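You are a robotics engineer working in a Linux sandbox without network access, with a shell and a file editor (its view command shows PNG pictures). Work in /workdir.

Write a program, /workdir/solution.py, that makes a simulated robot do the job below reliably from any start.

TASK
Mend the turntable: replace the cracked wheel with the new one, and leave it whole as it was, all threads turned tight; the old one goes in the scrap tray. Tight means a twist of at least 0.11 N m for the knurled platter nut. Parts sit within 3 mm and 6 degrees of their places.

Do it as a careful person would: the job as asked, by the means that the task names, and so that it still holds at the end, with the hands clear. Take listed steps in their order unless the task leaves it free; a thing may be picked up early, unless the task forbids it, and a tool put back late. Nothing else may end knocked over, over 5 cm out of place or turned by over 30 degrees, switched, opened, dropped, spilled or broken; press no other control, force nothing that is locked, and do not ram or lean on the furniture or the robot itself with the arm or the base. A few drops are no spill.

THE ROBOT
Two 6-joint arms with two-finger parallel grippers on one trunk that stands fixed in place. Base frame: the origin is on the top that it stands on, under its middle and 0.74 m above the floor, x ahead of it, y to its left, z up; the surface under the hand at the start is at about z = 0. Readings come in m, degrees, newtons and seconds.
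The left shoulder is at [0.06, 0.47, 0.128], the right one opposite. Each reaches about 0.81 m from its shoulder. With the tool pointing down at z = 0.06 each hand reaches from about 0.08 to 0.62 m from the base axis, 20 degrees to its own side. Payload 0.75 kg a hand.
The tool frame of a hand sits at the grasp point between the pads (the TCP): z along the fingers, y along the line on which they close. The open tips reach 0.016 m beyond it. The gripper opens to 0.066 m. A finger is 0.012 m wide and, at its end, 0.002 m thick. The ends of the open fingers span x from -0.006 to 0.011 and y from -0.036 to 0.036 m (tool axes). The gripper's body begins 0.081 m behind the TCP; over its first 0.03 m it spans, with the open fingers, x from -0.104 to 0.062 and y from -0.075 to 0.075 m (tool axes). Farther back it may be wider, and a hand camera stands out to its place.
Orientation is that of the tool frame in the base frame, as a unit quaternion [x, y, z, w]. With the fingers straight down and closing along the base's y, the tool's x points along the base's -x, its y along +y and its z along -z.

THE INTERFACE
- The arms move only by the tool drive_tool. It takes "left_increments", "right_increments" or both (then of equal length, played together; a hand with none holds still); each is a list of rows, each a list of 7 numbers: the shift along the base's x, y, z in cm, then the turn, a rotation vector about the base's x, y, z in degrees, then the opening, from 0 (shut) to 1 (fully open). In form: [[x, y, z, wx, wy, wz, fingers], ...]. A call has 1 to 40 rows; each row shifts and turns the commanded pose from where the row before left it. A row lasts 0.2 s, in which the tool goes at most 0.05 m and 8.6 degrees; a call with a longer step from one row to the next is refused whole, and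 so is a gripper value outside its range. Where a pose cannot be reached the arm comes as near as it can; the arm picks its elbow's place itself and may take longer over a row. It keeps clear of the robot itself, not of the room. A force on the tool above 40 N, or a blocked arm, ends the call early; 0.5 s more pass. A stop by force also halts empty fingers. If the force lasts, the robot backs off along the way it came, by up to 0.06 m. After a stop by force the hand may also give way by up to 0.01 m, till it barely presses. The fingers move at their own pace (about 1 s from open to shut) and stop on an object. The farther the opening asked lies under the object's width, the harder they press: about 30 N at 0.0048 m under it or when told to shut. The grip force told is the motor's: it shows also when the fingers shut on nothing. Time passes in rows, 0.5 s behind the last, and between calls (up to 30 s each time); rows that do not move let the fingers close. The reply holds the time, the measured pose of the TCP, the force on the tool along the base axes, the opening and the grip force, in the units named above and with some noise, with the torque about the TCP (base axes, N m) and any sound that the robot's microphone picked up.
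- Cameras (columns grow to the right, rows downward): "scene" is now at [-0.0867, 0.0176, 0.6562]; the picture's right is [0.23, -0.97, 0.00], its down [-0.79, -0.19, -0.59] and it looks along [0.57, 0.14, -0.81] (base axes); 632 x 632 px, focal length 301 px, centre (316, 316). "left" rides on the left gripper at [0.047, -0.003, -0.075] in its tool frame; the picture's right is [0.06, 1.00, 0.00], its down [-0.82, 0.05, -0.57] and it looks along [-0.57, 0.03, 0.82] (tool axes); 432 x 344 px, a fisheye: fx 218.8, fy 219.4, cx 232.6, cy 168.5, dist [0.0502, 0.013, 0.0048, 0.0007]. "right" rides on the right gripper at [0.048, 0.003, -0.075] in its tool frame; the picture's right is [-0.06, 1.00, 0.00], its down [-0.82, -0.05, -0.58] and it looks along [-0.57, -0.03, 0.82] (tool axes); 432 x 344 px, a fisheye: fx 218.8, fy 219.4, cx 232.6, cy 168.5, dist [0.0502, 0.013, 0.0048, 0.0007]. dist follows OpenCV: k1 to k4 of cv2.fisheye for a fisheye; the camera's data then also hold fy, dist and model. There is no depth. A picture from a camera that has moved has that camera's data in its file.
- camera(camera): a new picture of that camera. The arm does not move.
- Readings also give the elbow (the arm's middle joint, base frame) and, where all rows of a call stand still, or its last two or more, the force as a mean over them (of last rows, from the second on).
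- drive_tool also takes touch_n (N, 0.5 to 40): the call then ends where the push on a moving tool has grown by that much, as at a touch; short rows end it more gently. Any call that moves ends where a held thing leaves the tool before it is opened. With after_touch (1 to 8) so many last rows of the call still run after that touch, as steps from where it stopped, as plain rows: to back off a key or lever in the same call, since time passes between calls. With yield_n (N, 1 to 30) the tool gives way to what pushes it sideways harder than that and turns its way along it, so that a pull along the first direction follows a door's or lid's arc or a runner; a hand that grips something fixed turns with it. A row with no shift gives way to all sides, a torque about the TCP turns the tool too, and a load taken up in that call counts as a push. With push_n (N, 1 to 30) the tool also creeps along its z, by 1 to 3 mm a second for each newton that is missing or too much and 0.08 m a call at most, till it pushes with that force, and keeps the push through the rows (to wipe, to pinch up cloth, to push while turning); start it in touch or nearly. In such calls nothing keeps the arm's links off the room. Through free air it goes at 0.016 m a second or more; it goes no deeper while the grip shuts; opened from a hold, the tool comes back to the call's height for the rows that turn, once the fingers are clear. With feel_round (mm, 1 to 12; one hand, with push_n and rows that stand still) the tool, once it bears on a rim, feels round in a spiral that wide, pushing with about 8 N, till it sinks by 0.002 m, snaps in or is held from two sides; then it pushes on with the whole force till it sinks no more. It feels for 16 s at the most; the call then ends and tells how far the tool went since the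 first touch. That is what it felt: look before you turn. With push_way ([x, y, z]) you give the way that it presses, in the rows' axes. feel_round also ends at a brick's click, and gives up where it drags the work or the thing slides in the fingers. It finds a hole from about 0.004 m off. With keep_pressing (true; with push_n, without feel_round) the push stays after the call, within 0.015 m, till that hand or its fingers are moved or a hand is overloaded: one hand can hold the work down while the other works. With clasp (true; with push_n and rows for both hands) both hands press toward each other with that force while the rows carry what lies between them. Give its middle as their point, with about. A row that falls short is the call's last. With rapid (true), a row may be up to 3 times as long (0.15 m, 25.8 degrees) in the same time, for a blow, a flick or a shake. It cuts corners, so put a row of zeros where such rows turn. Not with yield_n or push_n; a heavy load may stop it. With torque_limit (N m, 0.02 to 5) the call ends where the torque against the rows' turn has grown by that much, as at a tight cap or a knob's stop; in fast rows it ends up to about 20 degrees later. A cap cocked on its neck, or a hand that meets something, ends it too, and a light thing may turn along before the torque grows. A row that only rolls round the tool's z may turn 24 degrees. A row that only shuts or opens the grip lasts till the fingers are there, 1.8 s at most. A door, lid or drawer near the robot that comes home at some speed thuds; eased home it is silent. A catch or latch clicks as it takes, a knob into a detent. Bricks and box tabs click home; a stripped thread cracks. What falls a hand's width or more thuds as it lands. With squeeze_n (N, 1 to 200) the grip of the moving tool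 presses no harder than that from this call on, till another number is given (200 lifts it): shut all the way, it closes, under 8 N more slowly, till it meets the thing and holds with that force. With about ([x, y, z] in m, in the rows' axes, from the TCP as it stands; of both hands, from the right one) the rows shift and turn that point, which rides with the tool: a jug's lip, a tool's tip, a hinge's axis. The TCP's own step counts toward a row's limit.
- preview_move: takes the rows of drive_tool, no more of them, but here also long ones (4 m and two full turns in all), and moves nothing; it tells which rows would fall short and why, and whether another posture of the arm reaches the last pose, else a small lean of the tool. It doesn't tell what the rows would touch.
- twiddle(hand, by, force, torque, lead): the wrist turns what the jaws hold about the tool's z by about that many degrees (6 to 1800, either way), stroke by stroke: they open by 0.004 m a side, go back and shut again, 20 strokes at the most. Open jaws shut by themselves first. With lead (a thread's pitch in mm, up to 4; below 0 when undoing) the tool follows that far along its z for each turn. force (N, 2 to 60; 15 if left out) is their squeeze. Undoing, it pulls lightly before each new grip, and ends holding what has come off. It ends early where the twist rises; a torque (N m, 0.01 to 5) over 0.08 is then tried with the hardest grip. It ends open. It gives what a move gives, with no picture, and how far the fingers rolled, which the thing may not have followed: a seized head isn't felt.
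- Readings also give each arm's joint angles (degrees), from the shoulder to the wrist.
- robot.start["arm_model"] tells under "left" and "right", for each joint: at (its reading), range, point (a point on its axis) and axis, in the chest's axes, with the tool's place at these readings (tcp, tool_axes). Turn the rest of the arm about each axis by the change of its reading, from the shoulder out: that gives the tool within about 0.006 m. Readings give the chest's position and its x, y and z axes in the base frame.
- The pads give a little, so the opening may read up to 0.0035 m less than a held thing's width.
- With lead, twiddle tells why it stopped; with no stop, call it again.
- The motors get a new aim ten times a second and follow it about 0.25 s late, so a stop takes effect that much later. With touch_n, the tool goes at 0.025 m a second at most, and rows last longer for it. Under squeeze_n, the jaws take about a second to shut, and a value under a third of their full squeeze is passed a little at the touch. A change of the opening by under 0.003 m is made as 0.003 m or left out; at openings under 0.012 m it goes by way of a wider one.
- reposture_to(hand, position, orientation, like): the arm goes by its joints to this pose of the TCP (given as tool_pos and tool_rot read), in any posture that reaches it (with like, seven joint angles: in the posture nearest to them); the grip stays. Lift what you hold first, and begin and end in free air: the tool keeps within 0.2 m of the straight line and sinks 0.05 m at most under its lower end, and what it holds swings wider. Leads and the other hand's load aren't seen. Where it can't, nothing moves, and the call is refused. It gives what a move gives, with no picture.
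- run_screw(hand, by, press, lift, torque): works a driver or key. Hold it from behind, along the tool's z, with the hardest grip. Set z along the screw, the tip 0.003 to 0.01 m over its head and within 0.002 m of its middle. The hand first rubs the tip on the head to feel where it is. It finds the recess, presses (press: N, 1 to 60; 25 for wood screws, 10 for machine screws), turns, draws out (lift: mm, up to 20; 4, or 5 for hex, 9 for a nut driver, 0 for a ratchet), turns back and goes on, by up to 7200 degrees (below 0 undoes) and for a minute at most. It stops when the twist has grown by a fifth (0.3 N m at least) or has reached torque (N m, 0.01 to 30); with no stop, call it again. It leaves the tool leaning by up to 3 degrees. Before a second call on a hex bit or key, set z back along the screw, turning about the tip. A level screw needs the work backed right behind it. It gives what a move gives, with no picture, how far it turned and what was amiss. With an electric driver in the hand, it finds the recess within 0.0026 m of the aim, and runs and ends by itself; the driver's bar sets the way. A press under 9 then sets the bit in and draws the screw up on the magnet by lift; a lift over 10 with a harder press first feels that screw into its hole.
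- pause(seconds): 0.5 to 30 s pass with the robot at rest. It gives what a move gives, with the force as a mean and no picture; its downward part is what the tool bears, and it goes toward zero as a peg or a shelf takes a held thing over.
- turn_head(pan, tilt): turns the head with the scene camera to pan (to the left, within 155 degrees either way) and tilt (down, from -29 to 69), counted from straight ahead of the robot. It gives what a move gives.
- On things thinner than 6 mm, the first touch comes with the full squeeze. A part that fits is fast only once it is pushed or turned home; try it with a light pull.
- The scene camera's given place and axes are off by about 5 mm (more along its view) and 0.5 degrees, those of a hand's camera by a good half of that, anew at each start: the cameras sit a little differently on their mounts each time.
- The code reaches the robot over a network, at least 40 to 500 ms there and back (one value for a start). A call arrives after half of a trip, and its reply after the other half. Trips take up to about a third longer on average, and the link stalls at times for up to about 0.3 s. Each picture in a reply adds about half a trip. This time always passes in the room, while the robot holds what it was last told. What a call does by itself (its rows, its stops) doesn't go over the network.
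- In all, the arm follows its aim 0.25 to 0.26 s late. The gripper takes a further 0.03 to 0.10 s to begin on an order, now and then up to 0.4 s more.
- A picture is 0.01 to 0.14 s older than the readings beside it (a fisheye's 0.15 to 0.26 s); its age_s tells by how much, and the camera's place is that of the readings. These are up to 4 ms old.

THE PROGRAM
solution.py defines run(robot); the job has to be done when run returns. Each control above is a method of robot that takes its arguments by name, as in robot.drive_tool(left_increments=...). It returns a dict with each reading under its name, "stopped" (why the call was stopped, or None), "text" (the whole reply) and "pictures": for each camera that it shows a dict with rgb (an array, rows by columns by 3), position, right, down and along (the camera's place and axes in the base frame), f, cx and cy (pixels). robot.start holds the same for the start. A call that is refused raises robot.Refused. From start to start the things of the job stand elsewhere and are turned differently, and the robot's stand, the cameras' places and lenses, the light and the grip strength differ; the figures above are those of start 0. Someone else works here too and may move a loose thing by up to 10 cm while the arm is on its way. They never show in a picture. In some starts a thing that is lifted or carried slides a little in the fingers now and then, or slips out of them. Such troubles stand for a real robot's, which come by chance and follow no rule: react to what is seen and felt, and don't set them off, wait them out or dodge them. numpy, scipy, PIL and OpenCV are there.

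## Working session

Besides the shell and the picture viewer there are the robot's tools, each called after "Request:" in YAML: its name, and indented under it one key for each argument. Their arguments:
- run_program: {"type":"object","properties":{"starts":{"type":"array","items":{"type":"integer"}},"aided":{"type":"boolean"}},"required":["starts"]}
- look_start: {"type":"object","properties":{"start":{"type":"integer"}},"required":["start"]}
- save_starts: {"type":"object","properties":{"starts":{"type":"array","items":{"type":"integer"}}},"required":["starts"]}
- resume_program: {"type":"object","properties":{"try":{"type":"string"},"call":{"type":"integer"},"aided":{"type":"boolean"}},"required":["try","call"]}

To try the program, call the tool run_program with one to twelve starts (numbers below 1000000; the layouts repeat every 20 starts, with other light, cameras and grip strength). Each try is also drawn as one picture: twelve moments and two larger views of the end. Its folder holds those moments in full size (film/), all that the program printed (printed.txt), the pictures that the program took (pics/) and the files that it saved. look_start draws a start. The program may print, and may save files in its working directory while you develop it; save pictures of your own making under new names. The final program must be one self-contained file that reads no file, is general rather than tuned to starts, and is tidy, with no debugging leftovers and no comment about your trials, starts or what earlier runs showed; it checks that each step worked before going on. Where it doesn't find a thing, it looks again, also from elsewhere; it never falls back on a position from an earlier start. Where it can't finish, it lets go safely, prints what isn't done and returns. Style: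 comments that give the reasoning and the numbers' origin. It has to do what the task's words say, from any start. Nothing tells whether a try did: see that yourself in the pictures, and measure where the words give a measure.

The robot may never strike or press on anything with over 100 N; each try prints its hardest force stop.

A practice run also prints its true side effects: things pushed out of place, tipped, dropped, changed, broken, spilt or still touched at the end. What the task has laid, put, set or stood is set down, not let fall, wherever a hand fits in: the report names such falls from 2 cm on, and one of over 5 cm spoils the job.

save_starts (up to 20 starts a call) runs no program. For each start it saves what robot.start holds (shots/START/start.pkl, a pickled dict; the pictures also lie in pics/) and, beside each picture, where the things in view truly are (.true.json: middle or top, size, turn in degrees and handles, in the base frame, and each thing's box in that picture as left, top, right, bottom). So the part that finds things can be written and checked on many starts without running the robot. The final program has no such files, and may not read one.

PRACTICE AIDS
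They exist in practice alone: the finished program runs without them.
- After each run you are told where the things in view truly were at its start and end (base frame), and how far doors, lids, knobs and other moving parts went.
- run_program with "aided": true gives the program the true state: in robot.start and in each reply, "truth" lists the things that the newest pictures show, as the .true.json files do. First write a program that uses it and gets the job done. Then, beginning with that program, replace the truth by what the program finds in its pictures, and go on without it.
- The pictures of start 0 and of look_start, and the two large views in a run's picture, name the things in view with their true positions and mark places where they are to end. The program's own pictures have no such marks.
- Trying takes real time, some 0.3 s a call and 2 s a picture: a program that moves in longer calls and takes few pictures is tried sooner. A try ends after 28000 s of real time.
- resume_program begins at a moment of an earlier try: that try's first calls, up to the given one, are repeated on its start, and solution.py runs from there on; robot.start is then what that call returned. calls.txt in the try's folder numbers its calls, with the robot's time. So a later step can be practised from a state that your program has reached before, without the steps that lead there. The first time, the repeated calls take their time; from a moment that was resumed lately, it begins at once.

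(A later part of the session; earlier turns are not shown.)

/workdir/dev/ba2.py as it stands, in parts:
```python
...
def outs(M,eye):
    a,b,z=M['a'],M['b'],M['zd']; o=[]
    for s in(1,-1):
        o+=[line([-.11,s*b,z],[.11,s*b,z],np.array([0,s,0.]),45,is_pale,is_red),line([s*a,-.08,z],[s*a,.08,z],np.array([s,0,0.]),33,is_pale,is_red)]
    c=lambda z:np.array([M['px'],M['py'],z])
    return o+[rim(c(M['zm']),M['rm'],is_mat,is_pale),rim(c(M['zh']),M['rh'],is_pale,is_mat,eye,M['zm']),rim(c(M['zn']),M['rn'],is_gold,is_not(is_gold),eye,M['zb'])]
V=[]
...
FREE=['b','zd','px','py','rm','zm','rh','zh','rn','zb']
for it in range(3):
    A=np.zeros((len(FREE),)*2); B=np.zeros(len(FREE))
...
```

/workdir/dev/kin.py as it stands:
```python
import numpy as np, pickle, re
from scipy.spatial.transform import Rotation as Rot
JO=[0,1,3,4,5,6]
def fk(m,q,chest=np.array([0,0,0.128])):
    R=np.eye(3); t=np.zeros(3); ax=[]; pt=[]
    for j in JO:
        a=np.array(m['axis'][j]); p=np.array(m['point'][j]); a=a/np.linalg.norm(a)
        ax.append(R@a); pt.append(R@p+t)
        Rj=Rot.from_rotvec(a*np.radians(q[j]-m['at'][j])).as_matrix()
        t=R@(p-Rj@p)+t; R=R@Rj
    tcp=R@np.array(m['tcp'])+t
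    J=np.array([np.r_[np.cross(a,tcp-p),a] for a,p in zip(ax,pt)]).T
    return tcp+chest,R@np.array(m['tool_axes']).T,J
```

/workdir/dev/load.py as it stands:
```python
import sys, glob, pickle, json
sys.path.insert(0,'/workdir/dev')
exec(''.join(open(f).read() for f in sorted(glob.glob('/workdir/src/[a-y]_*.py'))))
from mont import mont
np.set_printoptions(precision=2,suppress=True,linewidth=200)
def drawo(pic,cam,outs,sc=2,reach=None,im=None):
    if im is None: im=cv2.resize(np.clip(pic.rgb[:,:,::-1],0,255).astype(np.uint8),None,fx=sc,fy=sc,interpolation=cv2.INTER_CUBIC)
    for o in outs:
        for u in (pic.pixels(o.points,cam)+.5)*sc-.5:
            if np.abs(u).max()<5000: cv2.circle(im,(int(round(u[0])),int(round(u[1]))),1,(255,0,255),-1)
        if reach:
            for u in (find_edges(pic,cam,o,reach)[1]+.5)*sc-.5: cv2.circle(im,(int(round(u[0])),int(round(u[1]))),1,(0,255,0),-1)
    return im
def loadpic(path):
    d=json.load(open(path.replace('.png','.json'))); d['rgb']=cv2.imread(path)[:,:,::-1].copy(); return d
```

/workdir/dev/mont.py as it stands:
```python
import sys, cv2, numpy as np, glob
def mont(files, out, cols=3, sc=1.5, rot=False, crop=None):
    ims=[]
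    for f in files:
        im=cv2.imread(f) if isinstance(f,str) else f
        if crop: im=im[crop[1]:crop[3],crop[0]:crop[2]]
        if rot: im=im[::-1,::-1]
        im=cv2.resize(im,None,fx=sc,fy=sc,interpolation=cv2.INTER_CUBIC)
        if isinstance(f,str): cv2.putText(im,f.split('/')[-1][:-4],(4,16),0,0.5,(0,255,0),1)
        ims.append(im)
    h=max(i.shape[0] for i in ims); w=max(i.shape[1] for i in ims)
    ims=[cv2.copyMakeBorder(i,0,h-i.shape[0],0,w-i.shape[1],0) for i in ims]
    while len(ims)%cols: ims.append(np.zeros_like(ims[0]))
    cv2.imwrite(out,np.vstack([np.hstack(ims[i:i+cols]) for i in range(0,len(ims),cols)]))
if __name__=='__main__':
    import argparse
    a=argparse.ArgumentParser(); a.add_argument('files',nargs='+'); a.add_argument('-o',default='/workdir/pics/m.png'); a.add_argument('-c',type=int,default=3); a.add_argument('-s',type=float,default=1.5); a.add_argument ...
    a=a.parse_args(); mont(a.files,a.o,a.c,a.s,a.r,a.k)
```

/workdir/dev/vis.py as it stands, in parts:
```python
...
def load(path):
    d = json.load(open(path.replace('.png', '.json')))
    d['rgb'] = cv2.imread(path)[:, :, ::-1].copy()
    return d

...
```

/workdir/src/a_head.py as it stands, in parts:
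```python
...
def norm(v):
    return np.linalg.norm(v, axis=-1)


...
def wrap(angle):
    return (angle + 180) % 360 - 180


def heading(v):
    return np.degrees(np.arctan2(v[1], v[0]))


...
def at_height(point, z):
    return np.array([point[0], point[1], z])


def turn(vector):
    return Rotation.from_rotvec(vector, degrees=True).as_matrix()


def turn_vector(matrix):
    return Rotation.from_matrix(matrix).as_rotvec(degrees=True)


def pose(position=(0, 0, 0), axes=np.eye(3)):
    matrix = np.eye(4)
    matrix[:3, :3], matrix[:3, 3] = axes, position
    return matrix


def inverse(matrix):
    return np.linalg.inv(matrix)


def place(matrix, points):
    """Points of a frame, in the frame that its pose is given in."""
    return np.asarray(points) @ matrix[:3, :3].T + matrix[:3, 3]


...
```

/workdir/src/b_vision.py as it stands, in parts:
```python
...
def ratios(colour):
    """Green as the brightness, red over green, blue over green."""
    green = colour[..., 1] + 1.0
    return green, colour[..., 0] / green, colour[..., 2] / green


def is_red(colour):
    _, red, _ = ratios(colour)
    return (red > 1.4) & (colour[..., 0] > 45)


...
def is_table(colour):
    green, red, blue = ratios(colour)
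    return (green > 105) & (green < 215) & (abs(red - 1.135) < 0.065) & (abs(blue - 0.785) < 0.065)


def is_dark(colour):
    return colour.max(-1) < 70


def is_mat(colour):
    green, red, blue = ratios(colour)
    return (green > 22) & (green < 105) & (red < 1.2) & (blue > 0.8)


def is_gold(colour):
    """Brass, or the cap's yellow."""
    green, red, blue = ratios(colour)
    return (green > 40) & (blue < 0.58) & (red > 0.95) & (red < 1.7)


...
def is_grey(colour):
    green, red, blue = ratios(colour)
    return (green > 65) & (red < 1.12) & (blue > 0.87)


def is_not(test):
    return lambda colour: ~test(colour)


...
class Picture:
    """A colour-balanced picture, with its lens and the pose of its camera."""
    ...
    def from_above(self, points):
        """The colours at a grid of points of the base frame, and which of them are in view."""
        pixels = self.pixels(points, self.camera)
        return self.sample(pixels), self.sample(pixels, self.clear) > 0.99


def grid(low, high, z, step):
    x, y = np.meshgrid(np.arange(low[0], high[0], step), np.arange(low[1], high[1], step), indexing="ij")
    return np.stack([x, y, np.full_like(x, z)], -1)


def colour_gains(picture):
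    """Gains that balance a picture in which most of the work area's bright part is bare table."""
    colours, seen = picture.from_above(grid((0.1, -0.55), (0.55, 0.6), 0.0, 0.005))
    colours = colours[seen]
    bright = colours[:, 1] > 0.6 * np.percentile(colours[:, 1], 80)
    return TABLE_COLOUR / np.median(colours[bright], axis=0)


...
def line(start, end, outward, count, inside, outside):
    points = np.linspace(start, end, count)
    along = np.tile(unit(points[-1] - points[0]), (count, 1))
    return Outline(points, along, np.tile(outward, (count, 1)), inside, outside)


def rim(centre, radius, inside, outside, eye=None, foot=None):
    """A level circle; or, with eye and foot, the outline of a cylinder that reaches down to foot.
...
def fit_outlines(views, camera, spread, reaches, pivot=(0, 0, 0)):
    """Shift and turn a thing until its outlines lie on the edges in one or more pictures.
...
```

View /workdir/pics/m.png

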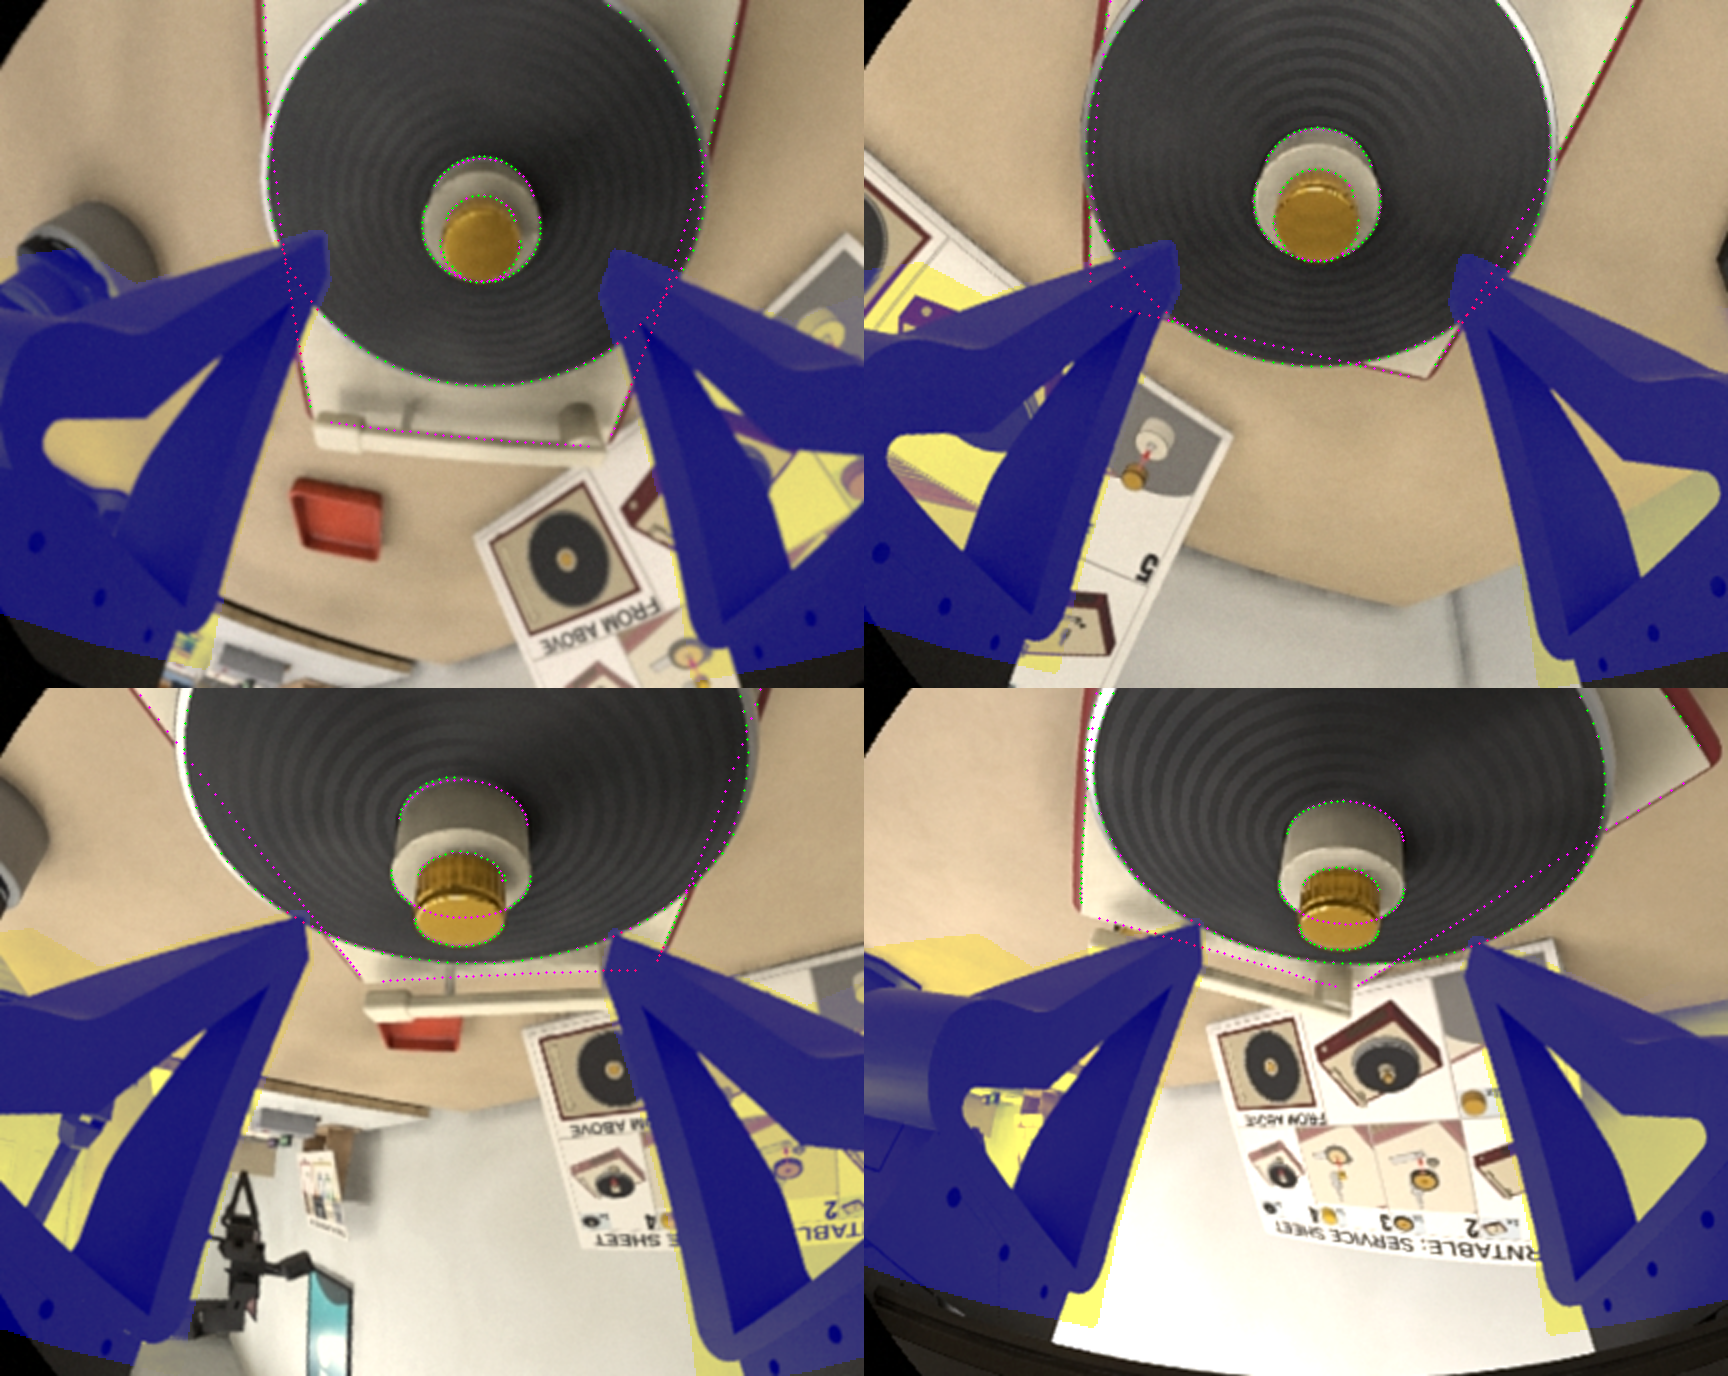

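```bash
cd /workdir && sed -i "s/^M=dict(a=.122.*/M=dict(a=.122,b=.092,zd=.058,px=-.026,py=0,rm=.0815,zm=.086,rh=.019,zh=.105,rn=.0118,zn=.119,zb=.106,zf=.086)/; s/eye,M\['zm'\])/eye,M['zf'])/; s/^FREE=.*/FREE=['b','zd','px','py','rm','zm','rh','zn','rn','zb','zf']/; s/for it in range(3)/for it in range(8)/" dev/ba2.py && python3 dev/ba2.py | tail -4
cat > /tmp/a.py <<'E'
exec(open('/workdir/dev/load.py').read())
from kin import fk
from scipy.optimize import least_squares
V=pickle.load(open('dev/ba2.pkl','rb'))
m=pickle.load(open('shots/0/start.pkl','rb'))['arm_model']['left']
for st in sorted({v['st'] for v in V}):
    W=[v for v in V if v['st']==st and v['tag']=='case']
    def res(z,mode):
        out=[]
        case=pose([z[6],z[7],z[9]*mode],turn(z[8]*UP*57.3))@W[0]['case']
        for v in W:
            J=fk(m,v['q'])[2]; d=J@z[:6]
            pred=pose(v['tool'][:3,3]+d[:3],turn(np.degrees(d[3:]))@v['tool'][:3,:3]@turn(np.degrees([z[10],z[11],0])*(mode>1)))
            meas=case@v['cam']@inverse(v['mount'])
            out.append(np.r_[(meas-pred)[:3,3]*1000,turn_vector(meas[:3,:3]@pred[:3,:3].T)])
        return np.array(out)
    for mode in(0,1,2):
        s=least_squares(lambda z:np.r_[(res(z,mode)*[1,1,1,3,3,3]).ravel(),z/np.r_[[.03]*6,.002,.002,.02,.005,.01,.01]],np.zeros(12))
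        print(st,mode,np.degrees(s.x[:6]),s.x[[6,7,9]]*1000,np.degrees(s.x[10:]),'rms',np.sqrt((res(s.x,mode)**2).mean(0)))
    if st in(1,20): print(res(s.x,2))
E
python3 /tmp/a.py
```

```text
{'a': 122.0, 'b': 91.65, 'zd': 58.12, 'px': -26.32, 'py': 0.48, 'rm': 81.57, 'zm': 86.1, 'rh': 18.9, 'zh': 105.0, 'rn': 11.34, 'zn': 119.36, 'zb': 105.61, 'zf': 84.18}
{'a': 122.0, 'b': 91.64, 'zd': 58.13, 'px': -26.32, 'py': 0.49, 'rm': 81.56, 'zm': 86.11, 'rh': 18.9, 'zh': 105.0, 'rn': 11.33, 'zn': 119.36, 'zb': 105.59, 'zf': 84.16}
{'a': 122.0, 'b': 91.63, 'zd': 58.14, 'px': -26.32, 'py': 0.5, 'rm': 81.56, 'zm': 86.11, 'rh': 18.9, 'zh': 105.0, 'rn': 11.32, 'zn': 119.37, 'zb': 105.58, 'zf': 84.15}
{'a': 122.0, 'b': 91.63, 'zd': 58.15, 'px': -26.32, 'py': 0.5, 'rm': 81.56, 'zm': 86.12, 'rh': 18.9, 'zh': 105.0, 'rn': 11.32, 'zn': 119.37, 'zb': 105.57, 'zf': 84.14}
1 0 [-1.27 -0.49  0.48  2.86 -0.03 -0.35] [-0.49 -1.15  0.  ] [0. 0.] rms [0.9  0.8  0.41 0.27 0.18 0.22]
1 1 [-1.27 -0.42  0.76  2.86 -0.37 -0.35] [-0.49 -1.13 -1.77] [0. 0.] rms [0.88 0.78 0.4  0.27 0.18 0.22]
1 2 [-1.22 -0.43  0.93  2.77 -0.64 -0.31] [-0.47 -1.13 -1.32] [0.11 0.13] rms [0.88 0.78 0.4  0.26 0.17 0.21]
[[ 0.52 -0.32  0.25  0.2   0.08  0.25]
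 [ 0.29 -0.41  0.52  0.06  0.01 -0.  ]
 [ 1.02  2.23 -0.14 -0.07  0.16  0.42]
 [ 0.03 -0.44  0.14  0.1   0.16 -0.05]
 [-2.29  0.42  0.59  0.06 -0.09 -0.29]
 [ 0.33 -0.13 -0.01  0.05  0.18 -0.13]
 [-0.17 -0.07 -0.75 -0.67 -0.16 -0.17]
 [-0.42 -0.09 -0.31 -0.14 -0.26  0.03]
 [ 0.86 -0.58  0.16 -0.16 -0.27 -0.24]
 [-0.06 -0.3  -0.44  0.33  0.14  0.17]]
2 0 [-0.32 -0.65  0.47  2.39 -2.21 -0.82] [0.28 1.17 0.  ] [0. 0.] rms [1.39 1.17 0.65 0.22 0.2  0.22]
2 1 [-0.32 -0.63  0.55  2.39 -2.3  -0.82] [ 0.28  1.17 -0.5 ] [0. 0.] rms [1.38 1.17 0.64 0.22 0.2  0.22]
2 2 [-0.25 -0.7   0.63  2.28 -2.5  -0.76] [ 0.31  1.17 -0.29] [0.15 0.23] rms [1.38 1.19 0.66 0.14 0.18 0.22]
3 0 [-0.7  -0.12  0.39 -0.46  1.66  0.58] [-0.51  0.08  0.  ] [0. 0.] rms [0.83 0.93 0.25 0.26 0.21 0.1 ]
3 1 [-0.69 -0.07  0.47 -0.46  1.52  0.57] [-0.5   0.03 -0.9 ] [0. 0.] rms [0.84 0.93 0.26 0.26 0.21 0.1 ]
3 2 [-0.62 -0.11  0.53 -0.52  1.25  0.54] [-0.48 -0.09 -0.43] [0.08 0.33] rms [0.85 0.93 0.25 0.17 0.19 0.09]
5 0 [-0.83 -0.85  0.8  -0.29  0.66  0.65] [-0.24  2.85  0.  ] [0. 0.] rms [2.12 1.87 1.2  0.25 0.19 0.46]
5 1 [-0.83 -0.93  0.51 -0.29  1.03  0.66] [-0.24  2.86  2.02] [0. 0.] rms [2.13 1.84 1.21 0.25 0.19 0.46]
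5 2 [-0.79 -1.06  0.4  -0.35  1.06  0.67] [-0.22  2.8   1.72] [0.09 0.26] rms [2.14 1.84 1.24 0.17 0.16 0.46]
8 0 [-1.82  0.21 -0.37  2.21  2.44 -0.77] [-0.49  0.91  0.  ] [0. 0.] rms [1.23 1.03 0.54 0.23 0.21 0.43]
8 1 [-1.82  0.24 -0.3   2.21  2.34 -0.78] [-0.49  0.88 -0.61] [0. 0.] rms [1.23 1.04 0.54 0.23 0.21 0.43]
8 2 [-1.78  0.21 -0.25  2.15  2.17 -0.79] [-0.48  0.81 -0.33] [0.08 0.18] rms [1.24 1.06 0.54 0.18 0.22 0.43]
13 0 [ 0.87  0.48 -0.43 -3.22  0.28  1.11] [0.48 3.05 0.  ] [0. 0.] rms [1.14 0.98 0.3  0.26 0.32 0.15]
13 1 [ 0.87  0.58 -0.06 -3.22 -0.18  1.11] [ 0.48  3.04 -2.51] [0. 0.] rms [1.12 0.95 0.33 0.26 0.32 0.15]
13 2 [ 0.93  0.53  0.2  -3.3  -0.67  1.12] [ 0.5   2.93 -1.79] [0.11 0.34] rms [1.12 0.94 0.32 0.17 0.28 0.16]
20 0 [ 0.08  0.49 -0.4  -0.4   0.16 -0.12] [-0.14 -0.9   0.  ] [0. 0.] rms [0.9  1.34 0.42 0.24 0.38 0.17]
20 1 [ 0.07  0.5  -0.21 -0.4  -0.04 -0.1 ] [-0.14 -0.8  -1.06] [0. 0.] rms [0.88 1.35 0.41 0.24 0.38 0.17]
20 2 [ 0.11  0.38 -0.14 -0.6  -0.27 -0.13] [-0.03 -0.4  -0.36] [0.28 0.41] rms [0.87 1.34 0.37 0.16 0.18 0.16]
[[ 0.63 -0.12  0.45 -0.06  0.08  0.29]
 [ 0.71 -0.83  0.37  0.13  0.24 -0.23]
 [-2.    3.24 -0.17 -0.04 -0.06 -0.08]
 [ 0.32 -0.9  -0.23  0.19  0.1  -0.05]
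 [-0.26 -0.28  0.23 -0.3  -0.08  0.07]
 [ 0.44 -0.63  0.07 -0.1  -0.35  0.1 ]
 [ 0.18 -0.38 -0.7   0.14  0.15 -0.15]]
24 0 [-0.55  0.47 -0.46  0.99 -0.25  1.38] [0.04 0.16 0.  ] [0. 0.] rms [1.34 1.38 1.07 0.24 0.35 0.25]
24 1 [-0.52  0.48 -0.92  0.99  0.2   1.34] [ 0.06 -0.01  2.35] [0. 0.] rms [1.37 1.3  1.06 0.24 0.35 0.26]
24 2 [-0.48  0.34 -1.01  0.84  0.15  1.34] [0.14 0.3  1.76] [0.21 0.4 ] rms [1.37 1.26 1.05 0.19 0.21 0.23]
26 0 [-1.42 -0.53  0.28  5.23 -1.35 -1.71] [-0.35 -1.86  0.  ] [0. 0.] rms [0.81 1.43 0.51 0.26 0.23 0.19]
26 1 [-1.42 -0.49  0.32  5.23 -1.44 -1.72] [-0.35 -1.91 -0.6 ] [0. 0.] rms [0.79 1.43 0.48 0.27 0.23 0.2 ]
26 2 [-1.35 -0.5   0.31  5.05 -1.57 -1.75] [-0.25 -1.54 -0.19] [0.29 0.25] rms [0.75 1.43 0.44 0.24 0.14 0.12]
31 0 [ 0.37  0.58 -0.69 -3.32  2.36 -4.32] [-0.25  0.32  0.  ] [0. 0.] rms [0.9  1.2  0.88 0.22 0.36 0.23]
31 1 [ 0.43  0.87 -0.59 -3.32  2.   -4.39] [-0.22  0.08 -2.79] [0. 0.] rms [0.86 1.22 0.81 0.22 0.35 0.23]
31 2 [ 0.49  0.78 -0.53 -3.43  1.76 -4.41] [-0.14  0.22 -1.19] [0.17 0.38] rms [0.84 1.22 0.78 0.14 0.27 0.2 ]
```

```bash
cd /workdir && cat > /tmp/a.py <<'E'
exec(open('/workdir/dev/load.py').read())
from kin import fk
from scipy.optimize import least_squares
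V=pickle.load(open('dev/ba2.pkl','rb'))
m=pickle.load(open('shots/0/start.pkl','rb'))['arm_model']['left']
for st in sorted({v['st'] for v in V}):
    W=[v for v in V if v['st']==st]
    def res(z):
        out=[]
        case=pose([z[6],z[7],0],turn(z[8]*UP*57.3))@W[0]['case']
        for v in W:
            J=fk(m,v['q'])[2]; d=J@z[:6]
            pred=pose(v['tool'][:3,3]+d[:3],turn(np.degrees(d[3:]))@v['tool'][:3,:3])@pose([z[12],z[13],z[9]],turn(np.degrees([z[10],z[11],0])))
            meas=case@v['cam']@inverse(v['mount'])
            out.append(np.r_[(meas-pred)[:3,3]*1000,turn_vector(meas[:3,:3]@pred[:3,:3].T)])
        return np.array(out)
    s=least_squares(lambda z:np.r_[(res(z)*[1,1,1,3,3,3]).ravel(),z/np.r_[[.03]*6,.002,.002,.02,.002,.01,.01,.003,.003]],np.zeros(14),loss='soft_l1')
    print(st,np.degrees(s.x[:6]),s.x[[6,7]]*1000,'tool',np.degrees(s.x[10:12]),s.x[[12,13,9]]*1000,'rms',np.sqrt((res(s.x)**2).mean(0)))
    if st in(5,24): print(np.c_[res(s.x),np.array([v['q'] for v in W]).round(0)])
E
python3 /tmp/a.py
```

```text
1 [-1.19 -0.55  0.6   2.75 -0.18 -0.41] [-0.42 -1.83] tool [0.11 0.16] [-1.78 -0.01 -0.29] rms [0.4  0.19 0.41 0.26 0.17 0.21]
2 [-0.14 -0.68  0.5   2.3  -2.39 -0.84] [0.25 0.3 ] tool [0.14 0.25] [-2.05  0.15  0.11] rms [1.18 0.79 0.64 0.13 0.18 0.22]
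3 [-0.55 -0.19  0.47 -0.52  1.39  0.45] [-0.37 -0.29] tool [0.09 0.33] [-1.96  0.07  0.01] rms [0.34 0.2  0.25 0.17 0.19 0.09]
5 [-0.54 -0.66  0.54 -0.36  0.49  0.81] [-0.4   0.07] tool [0.09 0.29] [-1.99 -0.03  0.24] rms [2.05 1.74 1.18 0.17 0.15 0.46]
[[  0.89   1.73   1.08  -0.22  -0.18   0.53  58.     4.     0.    90.     1.    86.    -0.  ]
 [  0.09  -0.45   2.89   0.12   0.03  -0.11  58.     4.     0.    97.     1.    79.    -0.  ]
 [  0.14  -0.05  -0.88  -0.18   0.19  -0.92  59.     4.     0.    97.    -1.    78.    90.  ]
 [ -0.09  -0.29  -0.35   0.19   0.14   0.26  58.     5.     0.    97.     0.    78.     0.  ]
 [ -0.12  -0.07  -0.09   0.16   0.06   0.56  58.     5.     0.    97.     1.    80.   -90.  ]
 [ -0.12  -0.08  -0.43   0.17  -0.01  -0.7   58.     5.     0.    97.     1.    79.    -1.  ]
 [ -3.83  -1.62  -1.49   0.1   -0.21  -0.01  43.     7.     0.    94.     1.    79.   -16.  ]
 [  4.22   1.6    0.13  -0.09   0.24   0.29  66.     6.     0.    97.     1.    78.     7.  ]
 [  0.53  -3.1    0.95  -0.22  -0.08  -0.2   58.    -9.     0.   113.     1.    76.    -1.  ]
 [ -2.87   3.5   -0.24  -0.12  -0.18  -0.06  58.    12.     0.    88.     1.    81.    -1.  ]]
8 [-1.75  0.15 -0.29  2.17  2.28 -0.8 ] [-0.44 -0.05] tool [0.08 0.19] [-1.79 -0.29 -0.01] rms [0.92 0.76 0.54 0.18 0.22 0.43]
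13 [ 1.01  0.38 -0.22 -3.32 -0.08  1.02] [0.39 2.48] tool [0.15 0.34] [-2.   -0.03 -0.36] rms [0.75 0.42 0.3  0.17 0.29 0.16]
20 [ 0.13  0.06  0.12 -0.59 -0.18 -0.12] [ 0.   -0.23] tool [0.28 0.43] [-2.16  0.22 -0.28] rms [0.22 0.24 0.34 0.14 0.15 0.15]
24 [-0.45  0.1  -0.02  0.86 -0.55  1.46] [0.1  0.43] tool [0.2 0.4] [-2.23  0.1   0.03] rms [0.66 0.78 0.9  0.17 0.2  0.19]
[[  0.16   2.14   1.62  -0.16  -0.09   0.58  43.   -11.     0.   103.     0.    88.     0.  ]
 [  0.26  -0.48   1.85   0.28   0.27  -0.07  43.   -10.     0.   112.     0.    78.    -0.  ]
 [ -0.16   0.09  -0.37  -0.13  -0.01  -0.16  43.    -9.     0.   112.    -0.    78.   165.  ]
 [  0.64  -0.13  -0.37   0.16   0.23   0.1   43.    -9.     0.   112.     0.    78.     0.  ]
 [ -0.75  -0.42  -0.46  -0.25  -0.36  -0.07  42.   -33.     0.   142.     1.    37.    -1.  ]
 [  0.5   -0.64   0.66  -0.16  -0.26   0.02  43.   -20.     0.   130.     0.    71.    -0.  ]
 [ -1.62   1.17  -1.42  -0.01   0.    -0.07  43.   -10.     0.   113.     0.    77.    -0.  ]
 [  0.01  -0.53  -0.39   0.1    0.08  -0.06  43.    -9.     0.   112.     1.    78.    -1.  ]
 [  0.71  -0.11  -0.08  -0.04   0.06   0.06  44.    -8.     0.   113.     2.    79.     1.  ]
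 [  0.39   0.42   0.65  -0.23  -0.27   0.1   45.    -7.     0.   114.     3.    80.     2.  ]
 [ -0.71   0.01  -0.33   0.07   0.06  -0.08  44.    -7.     0.   114.     2.    79.     1.  ]
 [ -0.2   -0.2   -0.35   0.19   0.26  -0.03  43.    -8.     0.   112.     1.    78.    -1.  ]]
26 [-1.41 -0.85  0.75  5.08 -1.61 -1.83] [-0.15 -0.94] tool [0.27 0.25] [-2.15 -0.    0.01] rms [0.29 0.23 0.36 0.2  0.11 0.11]
31 [ 0.46  0.58 -0.38 -3.42  1.85 -4.48] [-0.1   0.25] tool [0.19 0.4 ] [-1.86  0.13 -1.38] rms [0.42 0.53 0.63 0.14 0.21 0.17]
```

```bash
cd /workdir
cat > src/c_things.py <<'E'

# -------------------------------------------------------------------------------------- the things

# The turntable's sizes are measured from close pictures of it. The case's frame has its origin on
# the table under the case's middle, and x toward the tone arm.
CASE_HALF = np.array([0.130, 0.100])
DECK_HALF = np.array([0.122, 0.0917])
DECK_Z = 0.058
TONE_ARM_X, TONE_ARM_Z = 0.090, 0.097  # where the tone arm's strip of the deck begins, and its top
SPINDLE_TIP_Z = 0.114
PULLEY = np.array([-0.0717, -0.0259, DECK_Z])
MAT_RADIUS, MAT_Z, HUB_RADIUS = 0.0815, 0.024, 0.019  # in the platter's frame
TRAY_HALF, TRAY_FLOOR_Z, TRAY_RIM_Z = np.array([0.060, 0.045]), 0.004, 0.022

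# A part's frame has its origin under its middle.
# seat: its place in the case's frame.
# width: what the fingers span on it.
# tips: how far above its underside the fingertips take it.
# bands: rings of colour seen from above, as inner radius, outer radius and test.
# outlines: its edges for a given position of the eye.
Part = namedtuple("Part", "name radius height seat width tips bands outlines")


def on_axis(z):
    return np.array([0.0, 0.0, z])


def nut_outlines(eye):
    # The chamfers pull the outline in from the knurl's 12 mm radius.
    return [rim(on_axis(0.0138), 0.0113, is_gold, is_not(is_gold), eye, 0.0)]


def cap_outlines(eye):
    return [rim(on_axis(0.0095), 0.0068, is_gold, is_not(is_gold), eye, 0.0)]


def platter_outlines(eye):
    return [rim(on_axis(MAT_Z), MAT_RADIUS, is_mat, is_pale),
            rim(on_axis(0.043), HUB_RADIUS, is_pale, is_mat, eye, MAT_Z - MM)]


def wheel_outlines(tyre, disc):
    return lambda eye: [rim(on_axis(0.008), 0.020, tyre, is_not(tyre), eye, 0.0),
                        rim(on_axis(0.008), 0.0158, disc, tyre)]


NUT = Part("nut", 0.012, 0.014, np.array([-0.026, 0.0, 0.1056]), 0.024, 0.004,
           [(0, 0.009, is_gold), (0.017, 0.022, lambda c: ~is_gold(c) & ~is_dark(c))], nut_outlines)
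PLATTER = Part("platter", 0.086, 0.043, np.array([-0.026, 0.0, 0.062]), 0.038, 0.029,
               [(0.035, 0.070, is_mat), (0, 0.018, is_not(is_dark)), (0.095, 0.11, is_not(is_mat))],
               platter_outlines)
CAP = Part("cap", 0.007, 0.010, np.array([-0.063, -0.047, 0.0695]), 0.014, 0.0025,
           [(0, 0.005, is_gold), (0.011, 0.015, is_not(is_gold))], cap_outlines)
OLD_WHEEL = Part("cracked wheel", 0.020, 0.008, np.array([-0.063, -0.047, 0.061]), 0.040, 0.002,
                 [(0.008, 0.013, is_grey), (0.0165, 0.0195, is_brown), (0.025, 0.03, is_not(is_brown))],
                 wheel_outlines(is_brown, is_grey))
NEW_WHEEL = Part("new wheel", 0.020, 0.008, OLD_WHEEL.seat, 0.040, 0.002,
                 [(0.004, 0.012, is_gold), (0.0165, 0.0195, is_tyre), (0.025, 0.03, is_not(is_tyre))],
                 wheel_outlines(is_tyre, is_gold))


def case_outlines(with_platter):
    """The deck's edge against the red rim, and the platter or the motor's foot that it hides."""
    x, y = DECK_HALF
    deck = []
    for side in (1, -1):
        deck += [line([-0.11, side * y, DECK_Z], [0.11, side * y, DECK_Z], [0, side, 0], 45, is_pale, is_red),
                 line([side * x, -0.08, DECK_Z], [side * x, 0.08, DECK_Z], [side, 0, 0], 33, is_pale, is_red)]
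    if not with_platter:
        return lambda eye: deck + [rim(PULLEY, 0.0088, is_dark, is_pale)]
    return lambda eye: deck + [o._replace(points=o.points + PLATTER.seat)
                               for o in platter_outlines(eye - PLATTER.seat)]


# ------------------------------------------------------------------------------ finding the things

WORK_LOW, WORK_HIGH = np.array([-0.05, -0.60]), np.array([0.70, 0.75])  # a little beyond the arms' reach


def mean_under(kernel, values, seen):
    """The mean of the values in view under a kernel; it counts less if over half is out of view."""
    kernel = kernel.astype(np.float32) / kernel.sum()
    total, share = (cv2.filter2D(v.astype(np.float32), -1, kernel, borderType=cv2.BORDER_CONSTANT)
                    for v in (values * seen, seen))
    return total / np.maximum(share, 0.5)


def find_case(picture, before=None):
    """The case's pose from a picture of the scene, or None.

    The red rim looks the same turned half round: the pose before tells which end is which, or else
    the platter does.
    """
    step = 0.003
    points = grid(WORK_LOW, WORK_HIGH, DECK_Z, step)
    colours, seen = picture.from_above(points)
    redness = np.clip(ratios(colours)[1] - 1.2, 0, 0.4) * (colours[..., 0] > 45)
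    patch = grid((-55 * step,) * 2, (55.5 * step,) * 2, 0.0, step)
    best, case = 0.0, None
    for yaw in range(0, 180, 3):
        beyond = (abs(patch @ turn(yaw * UP))[..., :2] - DECK_HALF).max(-1)
        score = (mean_under((beyond > 0) & (beyond < 0.008), redness, seen)
                 - mean_under((beyond > -0.016) & (beyond < -0.004), redness, seen))
        if score.max() > best:
            best = score.max()
            case = pose(at_height(points.reshape(-1, 3)[score.argmax()], 0), turn(yaw * UP))
    if best < 0.1:  # a rim that is all in view scores about 0.3
        return None
    ends = [case, case @ pose(axes=turn(180 * UP))]
    if before is None:
        mat = rim(PLATTER.seat + on_axis(MAT_Z), 0.065, is_any, is_any).points[None]
        case = max(ends, key=lambda end: is_mat(picture.from_above(place(end, mat))[0]).sum())
    else:
        case = max(ends, key=lambda end: end[:3, 0] @ before[:3, 0])
    fit = fit_outlines([(picture, case_outlines(False))], inverse(case) @ picture.camera,
                       (0.01, 0.01, 1e-5, 0.01, 0.01, 3), (4, 2))
    return upright(picture.camera @ inverse(fit.camera)) if fit.points >= 40 else None


def upright(thing):
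    return pose(at_height(thing[:3, 3], 0), turn(heading(thing[:3, 0]) * UP))


def beyond_box(points, thing, half):
    """How far points lie outside a thing's rectangular footprint; below 0 inside."""
    over = abs(place(inverse(thing), points)[..., :2]) - half
    return norm(np.maximum(over, 0)) + np.minimum(over.max(-1), 0)


def behind_case(points, eye, case):
    """Which of the points the case hides from an eye."""
    hidden = np.zeros(points.shape[:-1], bool)
    for z in (0.0, 0.03, 0.06, 0.09):
        on_way = points + (eye - points) * np.maximum(z - points[..., 2:], 0) / (eye[2] - points[..., 2:])
        hidden |= beyond_box(on_way, case, CASE_HALF - (0.02 if z > DECK_Z + 0.01 else 0)) < 0.008
    return hidden


def find_tray(picture, case):
    """The tray's pose: a red patch of its size that is not part of the case. Or None."""
    step = 0.002
    points = grid(WORK_LOW, WORK_HIGH, TRAY_RIM_Z, step)
    colours, seen = picture.from_above(points)
    red = is_red(colours) & (ratios(colours)[1] > 1.8) & seen & ~behind_case(points, picture.camera[:3, 3], case)
    labels, count = ndimage.label(ndimage.binary_opening(red, iterations=2))
    for label in range(1, count + 1):
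        patch = points[labels == label][:, :2].astype(np.float32)
        middle, sides, yaw = cv2.minAreaRect(patch)
        # The near wall shows below the rim and adds up to 2 cm.
        if len(patch) * step ** 2 > 0.005 and np.all(abs(np.sort(sides)[::-1] - 2 * TRAY_HALF - 0.005) < 0.022):
            return pose(at_height(middle, 0), turn((yaw + 90 * (sides[1] > sides[0])) * UP))
    return None


def candidates(picture, part, z, low, high, step):
    """Places at height z where a part seems to stand, the likeliest first."""
    points = grid(low, high, z + min(part.height * 0.7, MAT_Z), step)
    colours, seen = picture.from_above(points)
    size = int(np.ceil(max(outer for _, outer, _ in part.bands) / step))
    radii = norm(grid((-size,) * 2, (size + 1,) * 2, 0, 1)) * step
    score = np.min([mean_under((radii >= inner) & (radii <= outer), test(colours), seen)
                    for inner, outer, test in part.bands], axis=0)
    labels, count = ndimage.label(score > 0.45)
    patches = sorted(range(1, count + 1), key=lambda label: -score[labels == label].max())
    return [at_height(np.average(points[labels == label], 0, score[labels == label] - 0.45), z)
            for label in patches[:4]]


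def fit_part(picture, part, guess, spread, reaches=(6, 4, 2, 2)):
    """A part's pose, fitted from a guess in the frame of the picture's camera pose. Or None."""
    fit = fit_outlines([(picture, part.outlines)], inverse(guess) @ picture.camera, spread, reaches,
                       on_axis(part.height / 2))
    return picture.camera @ inverse(fit.camera) if fit.share > 0.55 and fit.points >= 14 else None

E
python3 - <<'E'
import re
p='/workdir/src/b_vision.py'; s=open(p).read()
s=s.replace('''def is_mat(colour):''','''def is_tyre(colour):
    """Black rubber; from afar it blurs with the brass that it rings."""
    return colour.max(-1) < 90


def is_mat(colour):''')
open(p,'w').write(s)
E
cat > /tmp/a.py <<'E'
exec(open('/workdir/dev/load.py').read())
import time
ims=[]
for i in range(20):
    s=pickle.load(open(f'shots/{i}/start.pkl','rb')); d=s['pictures']['scene']
    T={t['name']:t for t in json.load(open(f'shots/{i}/pics/000_scene.true.json'))['things']}
    p=Picture(d,colour_gains(Picture(d))); t=time.time()
    c=find_case(p); t1=time.time()-t
    tr=find_tray(p,c); W=candidates(p,NEW_WHEEL,0,WORK_LOW,WORK_HIGH,0.002)
    tt=T['scrap tray']; tt=tt.get('centre',tt.get('top'))
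    print(i,(c[:2,3]-T['turntable case']['centre'][:2])*1000,round(wrap(heading(c[:3,0])-T['turntable case']['yaw']),1),'tray',None if tr is None else ((tr[:2,3]-tt[:2])*1000,round(wrap(2*(heading(tr[:3,0])-T['scrap tray']['yaw']))/2)),'wheel',[(w[:2]-T['new wheel']['centre'][:2])*1000 for w in W] if 'new wheel' in T else W,
      [len(candidates(p,P,z,WORK_LOW,WORK_HIGH,0.002)) for P,z in((NUT,0),(CAP,0),(OLD_WHEEL,0),(PLATTER,0.062))],round(t1,2),round(time.time()-t,2))
    if i in(0,4,5,9,16,18,8,13):
        col,seen=p.from_above(grid(WORK_LOW,WORK_HIGH,0,0.004)); im=np.clip(col[:,:,::-1],0,255).astype(np.uint8); m=im.copy()
        m[is_table(col)]=(0,140,0); m[is_grey(col)&(col[...,1]>150)]=(255,0,0)
        ims+=[np.ascontiguousarray(im[::-1,::-1]),np.ascontiguousarray(m[::-1,::-1])]
mont(ims,'pics/m.png',4,1.3)
E
python3 /tmp/a.py
```

```text
0 [-4.7  -5.57] -0.2 tray (array([-9.47, -4.69]), 0) wheel [array([-5.1 , -6.43]), array([ 58., 401.])] [3, 4, 4, 4] 1.02 1.46
1 [ 8.67 -3.74] -0.1 tray (array([ 2.22, -1.24]), 0) wheel [array([ 7.4, -3. ])] [4, 4, 4, 4] 0.98 1.42
2 [2.59 2.85] -0.5 tray (array([-5.05,  3.68]), -1) wheel [array([0.23, 4.3 ])] [4, 4, 4, 4] 1.04 1.49
3 [1.09 3.33] 0.8 tray (array([-1.76,  6.51]), 0) wheel [array([3.34, 2.57]), array([299.  , 300.38]), array([305., 278.])] [4, 4, 4, 4] 0.97 1.4
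4 [-8.6  -0.03] -0.1 tray (array([-10.74,   1.48]), 1) wheel [array([-5.7 ,  0.54])] [4, 4, 4, 4] 0.99 1.43
5 [-6.33 -0.33] 0.5 tray (array([-8.,  1.]), 0) wheel [array([-3.66, -0.59])] [3, 3, 4, 4] 0.95 1.37
6 [5.87 7.31] 0.4 tray (array([ 3.12, 10.47]), 0) wheel [array([7.97, 7.76]), array([212., 306.])] [4, 4, 4, 4] 0.93 1.32
7 [-4.13  2.25] 0.8 tray (array([-6.6 ,  5.92]), 1) wheel [array([-0.63,  4.  ])] [4, 4, 4, 4] 0.89 1.3
8 [-3.51 -1.79] -1.0 tray (array([-12.9,   1.7]), -1) wheel [array([-6.91, -1.17])] [4, 4, 4, 4] 0.91 1.32
9 [7.54 2.24] 0.7 tray (array([6.  , 1.89]), 0) wheel [array([10.14,  1.47])] [4, 4, 4, 4] 0.94 1.34
10 [ 3.06 -0.77] -0.5 tray (array([-0.41, -4.67]), 0) wheel [array([ 2.53, -4.  ])] [4, 4, 0, 4] 0.93 1.34
11 [ 0.43 -0.19] 1.1 tray (array([ 0., -1.]), 0) wheel [array([ 2.95, -0.59])] [4, 4, 2, 4] 0.92 1.3
12 [7.37 7.39] -0.8 tray (array([3.3 , 8.94]), -1) wheel [array([6.93, 8.69])] [4, 4, 4, 4] 0.91 1.32
13 [8.47 7.61] -0.2 tray (array([ 4.06, 10.76]), -1) wheel [array([9.24, 7.26])] [3, 3, 1, 4] 0.92 1.31
14 [1.62 4.43] 0.1 tray (array([0.48, 6.12]), 0) wheel [array([5.79, 3.79])] [4, 4, 4, 4] 0.91 1.31
15 [-2.08  6.19] 0.3 tray (array([-4.89,  9.16]), -1) wheel [] [4, 4, 4, 4] 0.9 1.3
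16 [5.  5.6] -0.1 tray (array([-0.15,  8.07]), 0) wheel [array([4.21, 4.98])] [4, 4, 4, 4] 0.9 1.29
17 [6.14 3.57] 0.0 tray (array([2.61, 8.37]), 0) wheel [] [4, 4, 4, 4] 0.9 1.3
18 [0.83 6.02] 0.2 tray (array([-0.4 ,  1.75]), 0) wheel [array([10.88,  3.3 ])] [4, 4, 4, 4] 0.95 1.35
19 [10.23  9.84] 1.1 tray (array([ 9.8, 10.6]), 0) wheel [array([14.38,  7.65])] [4, 4, 4, 4] 0.89 1.29
```

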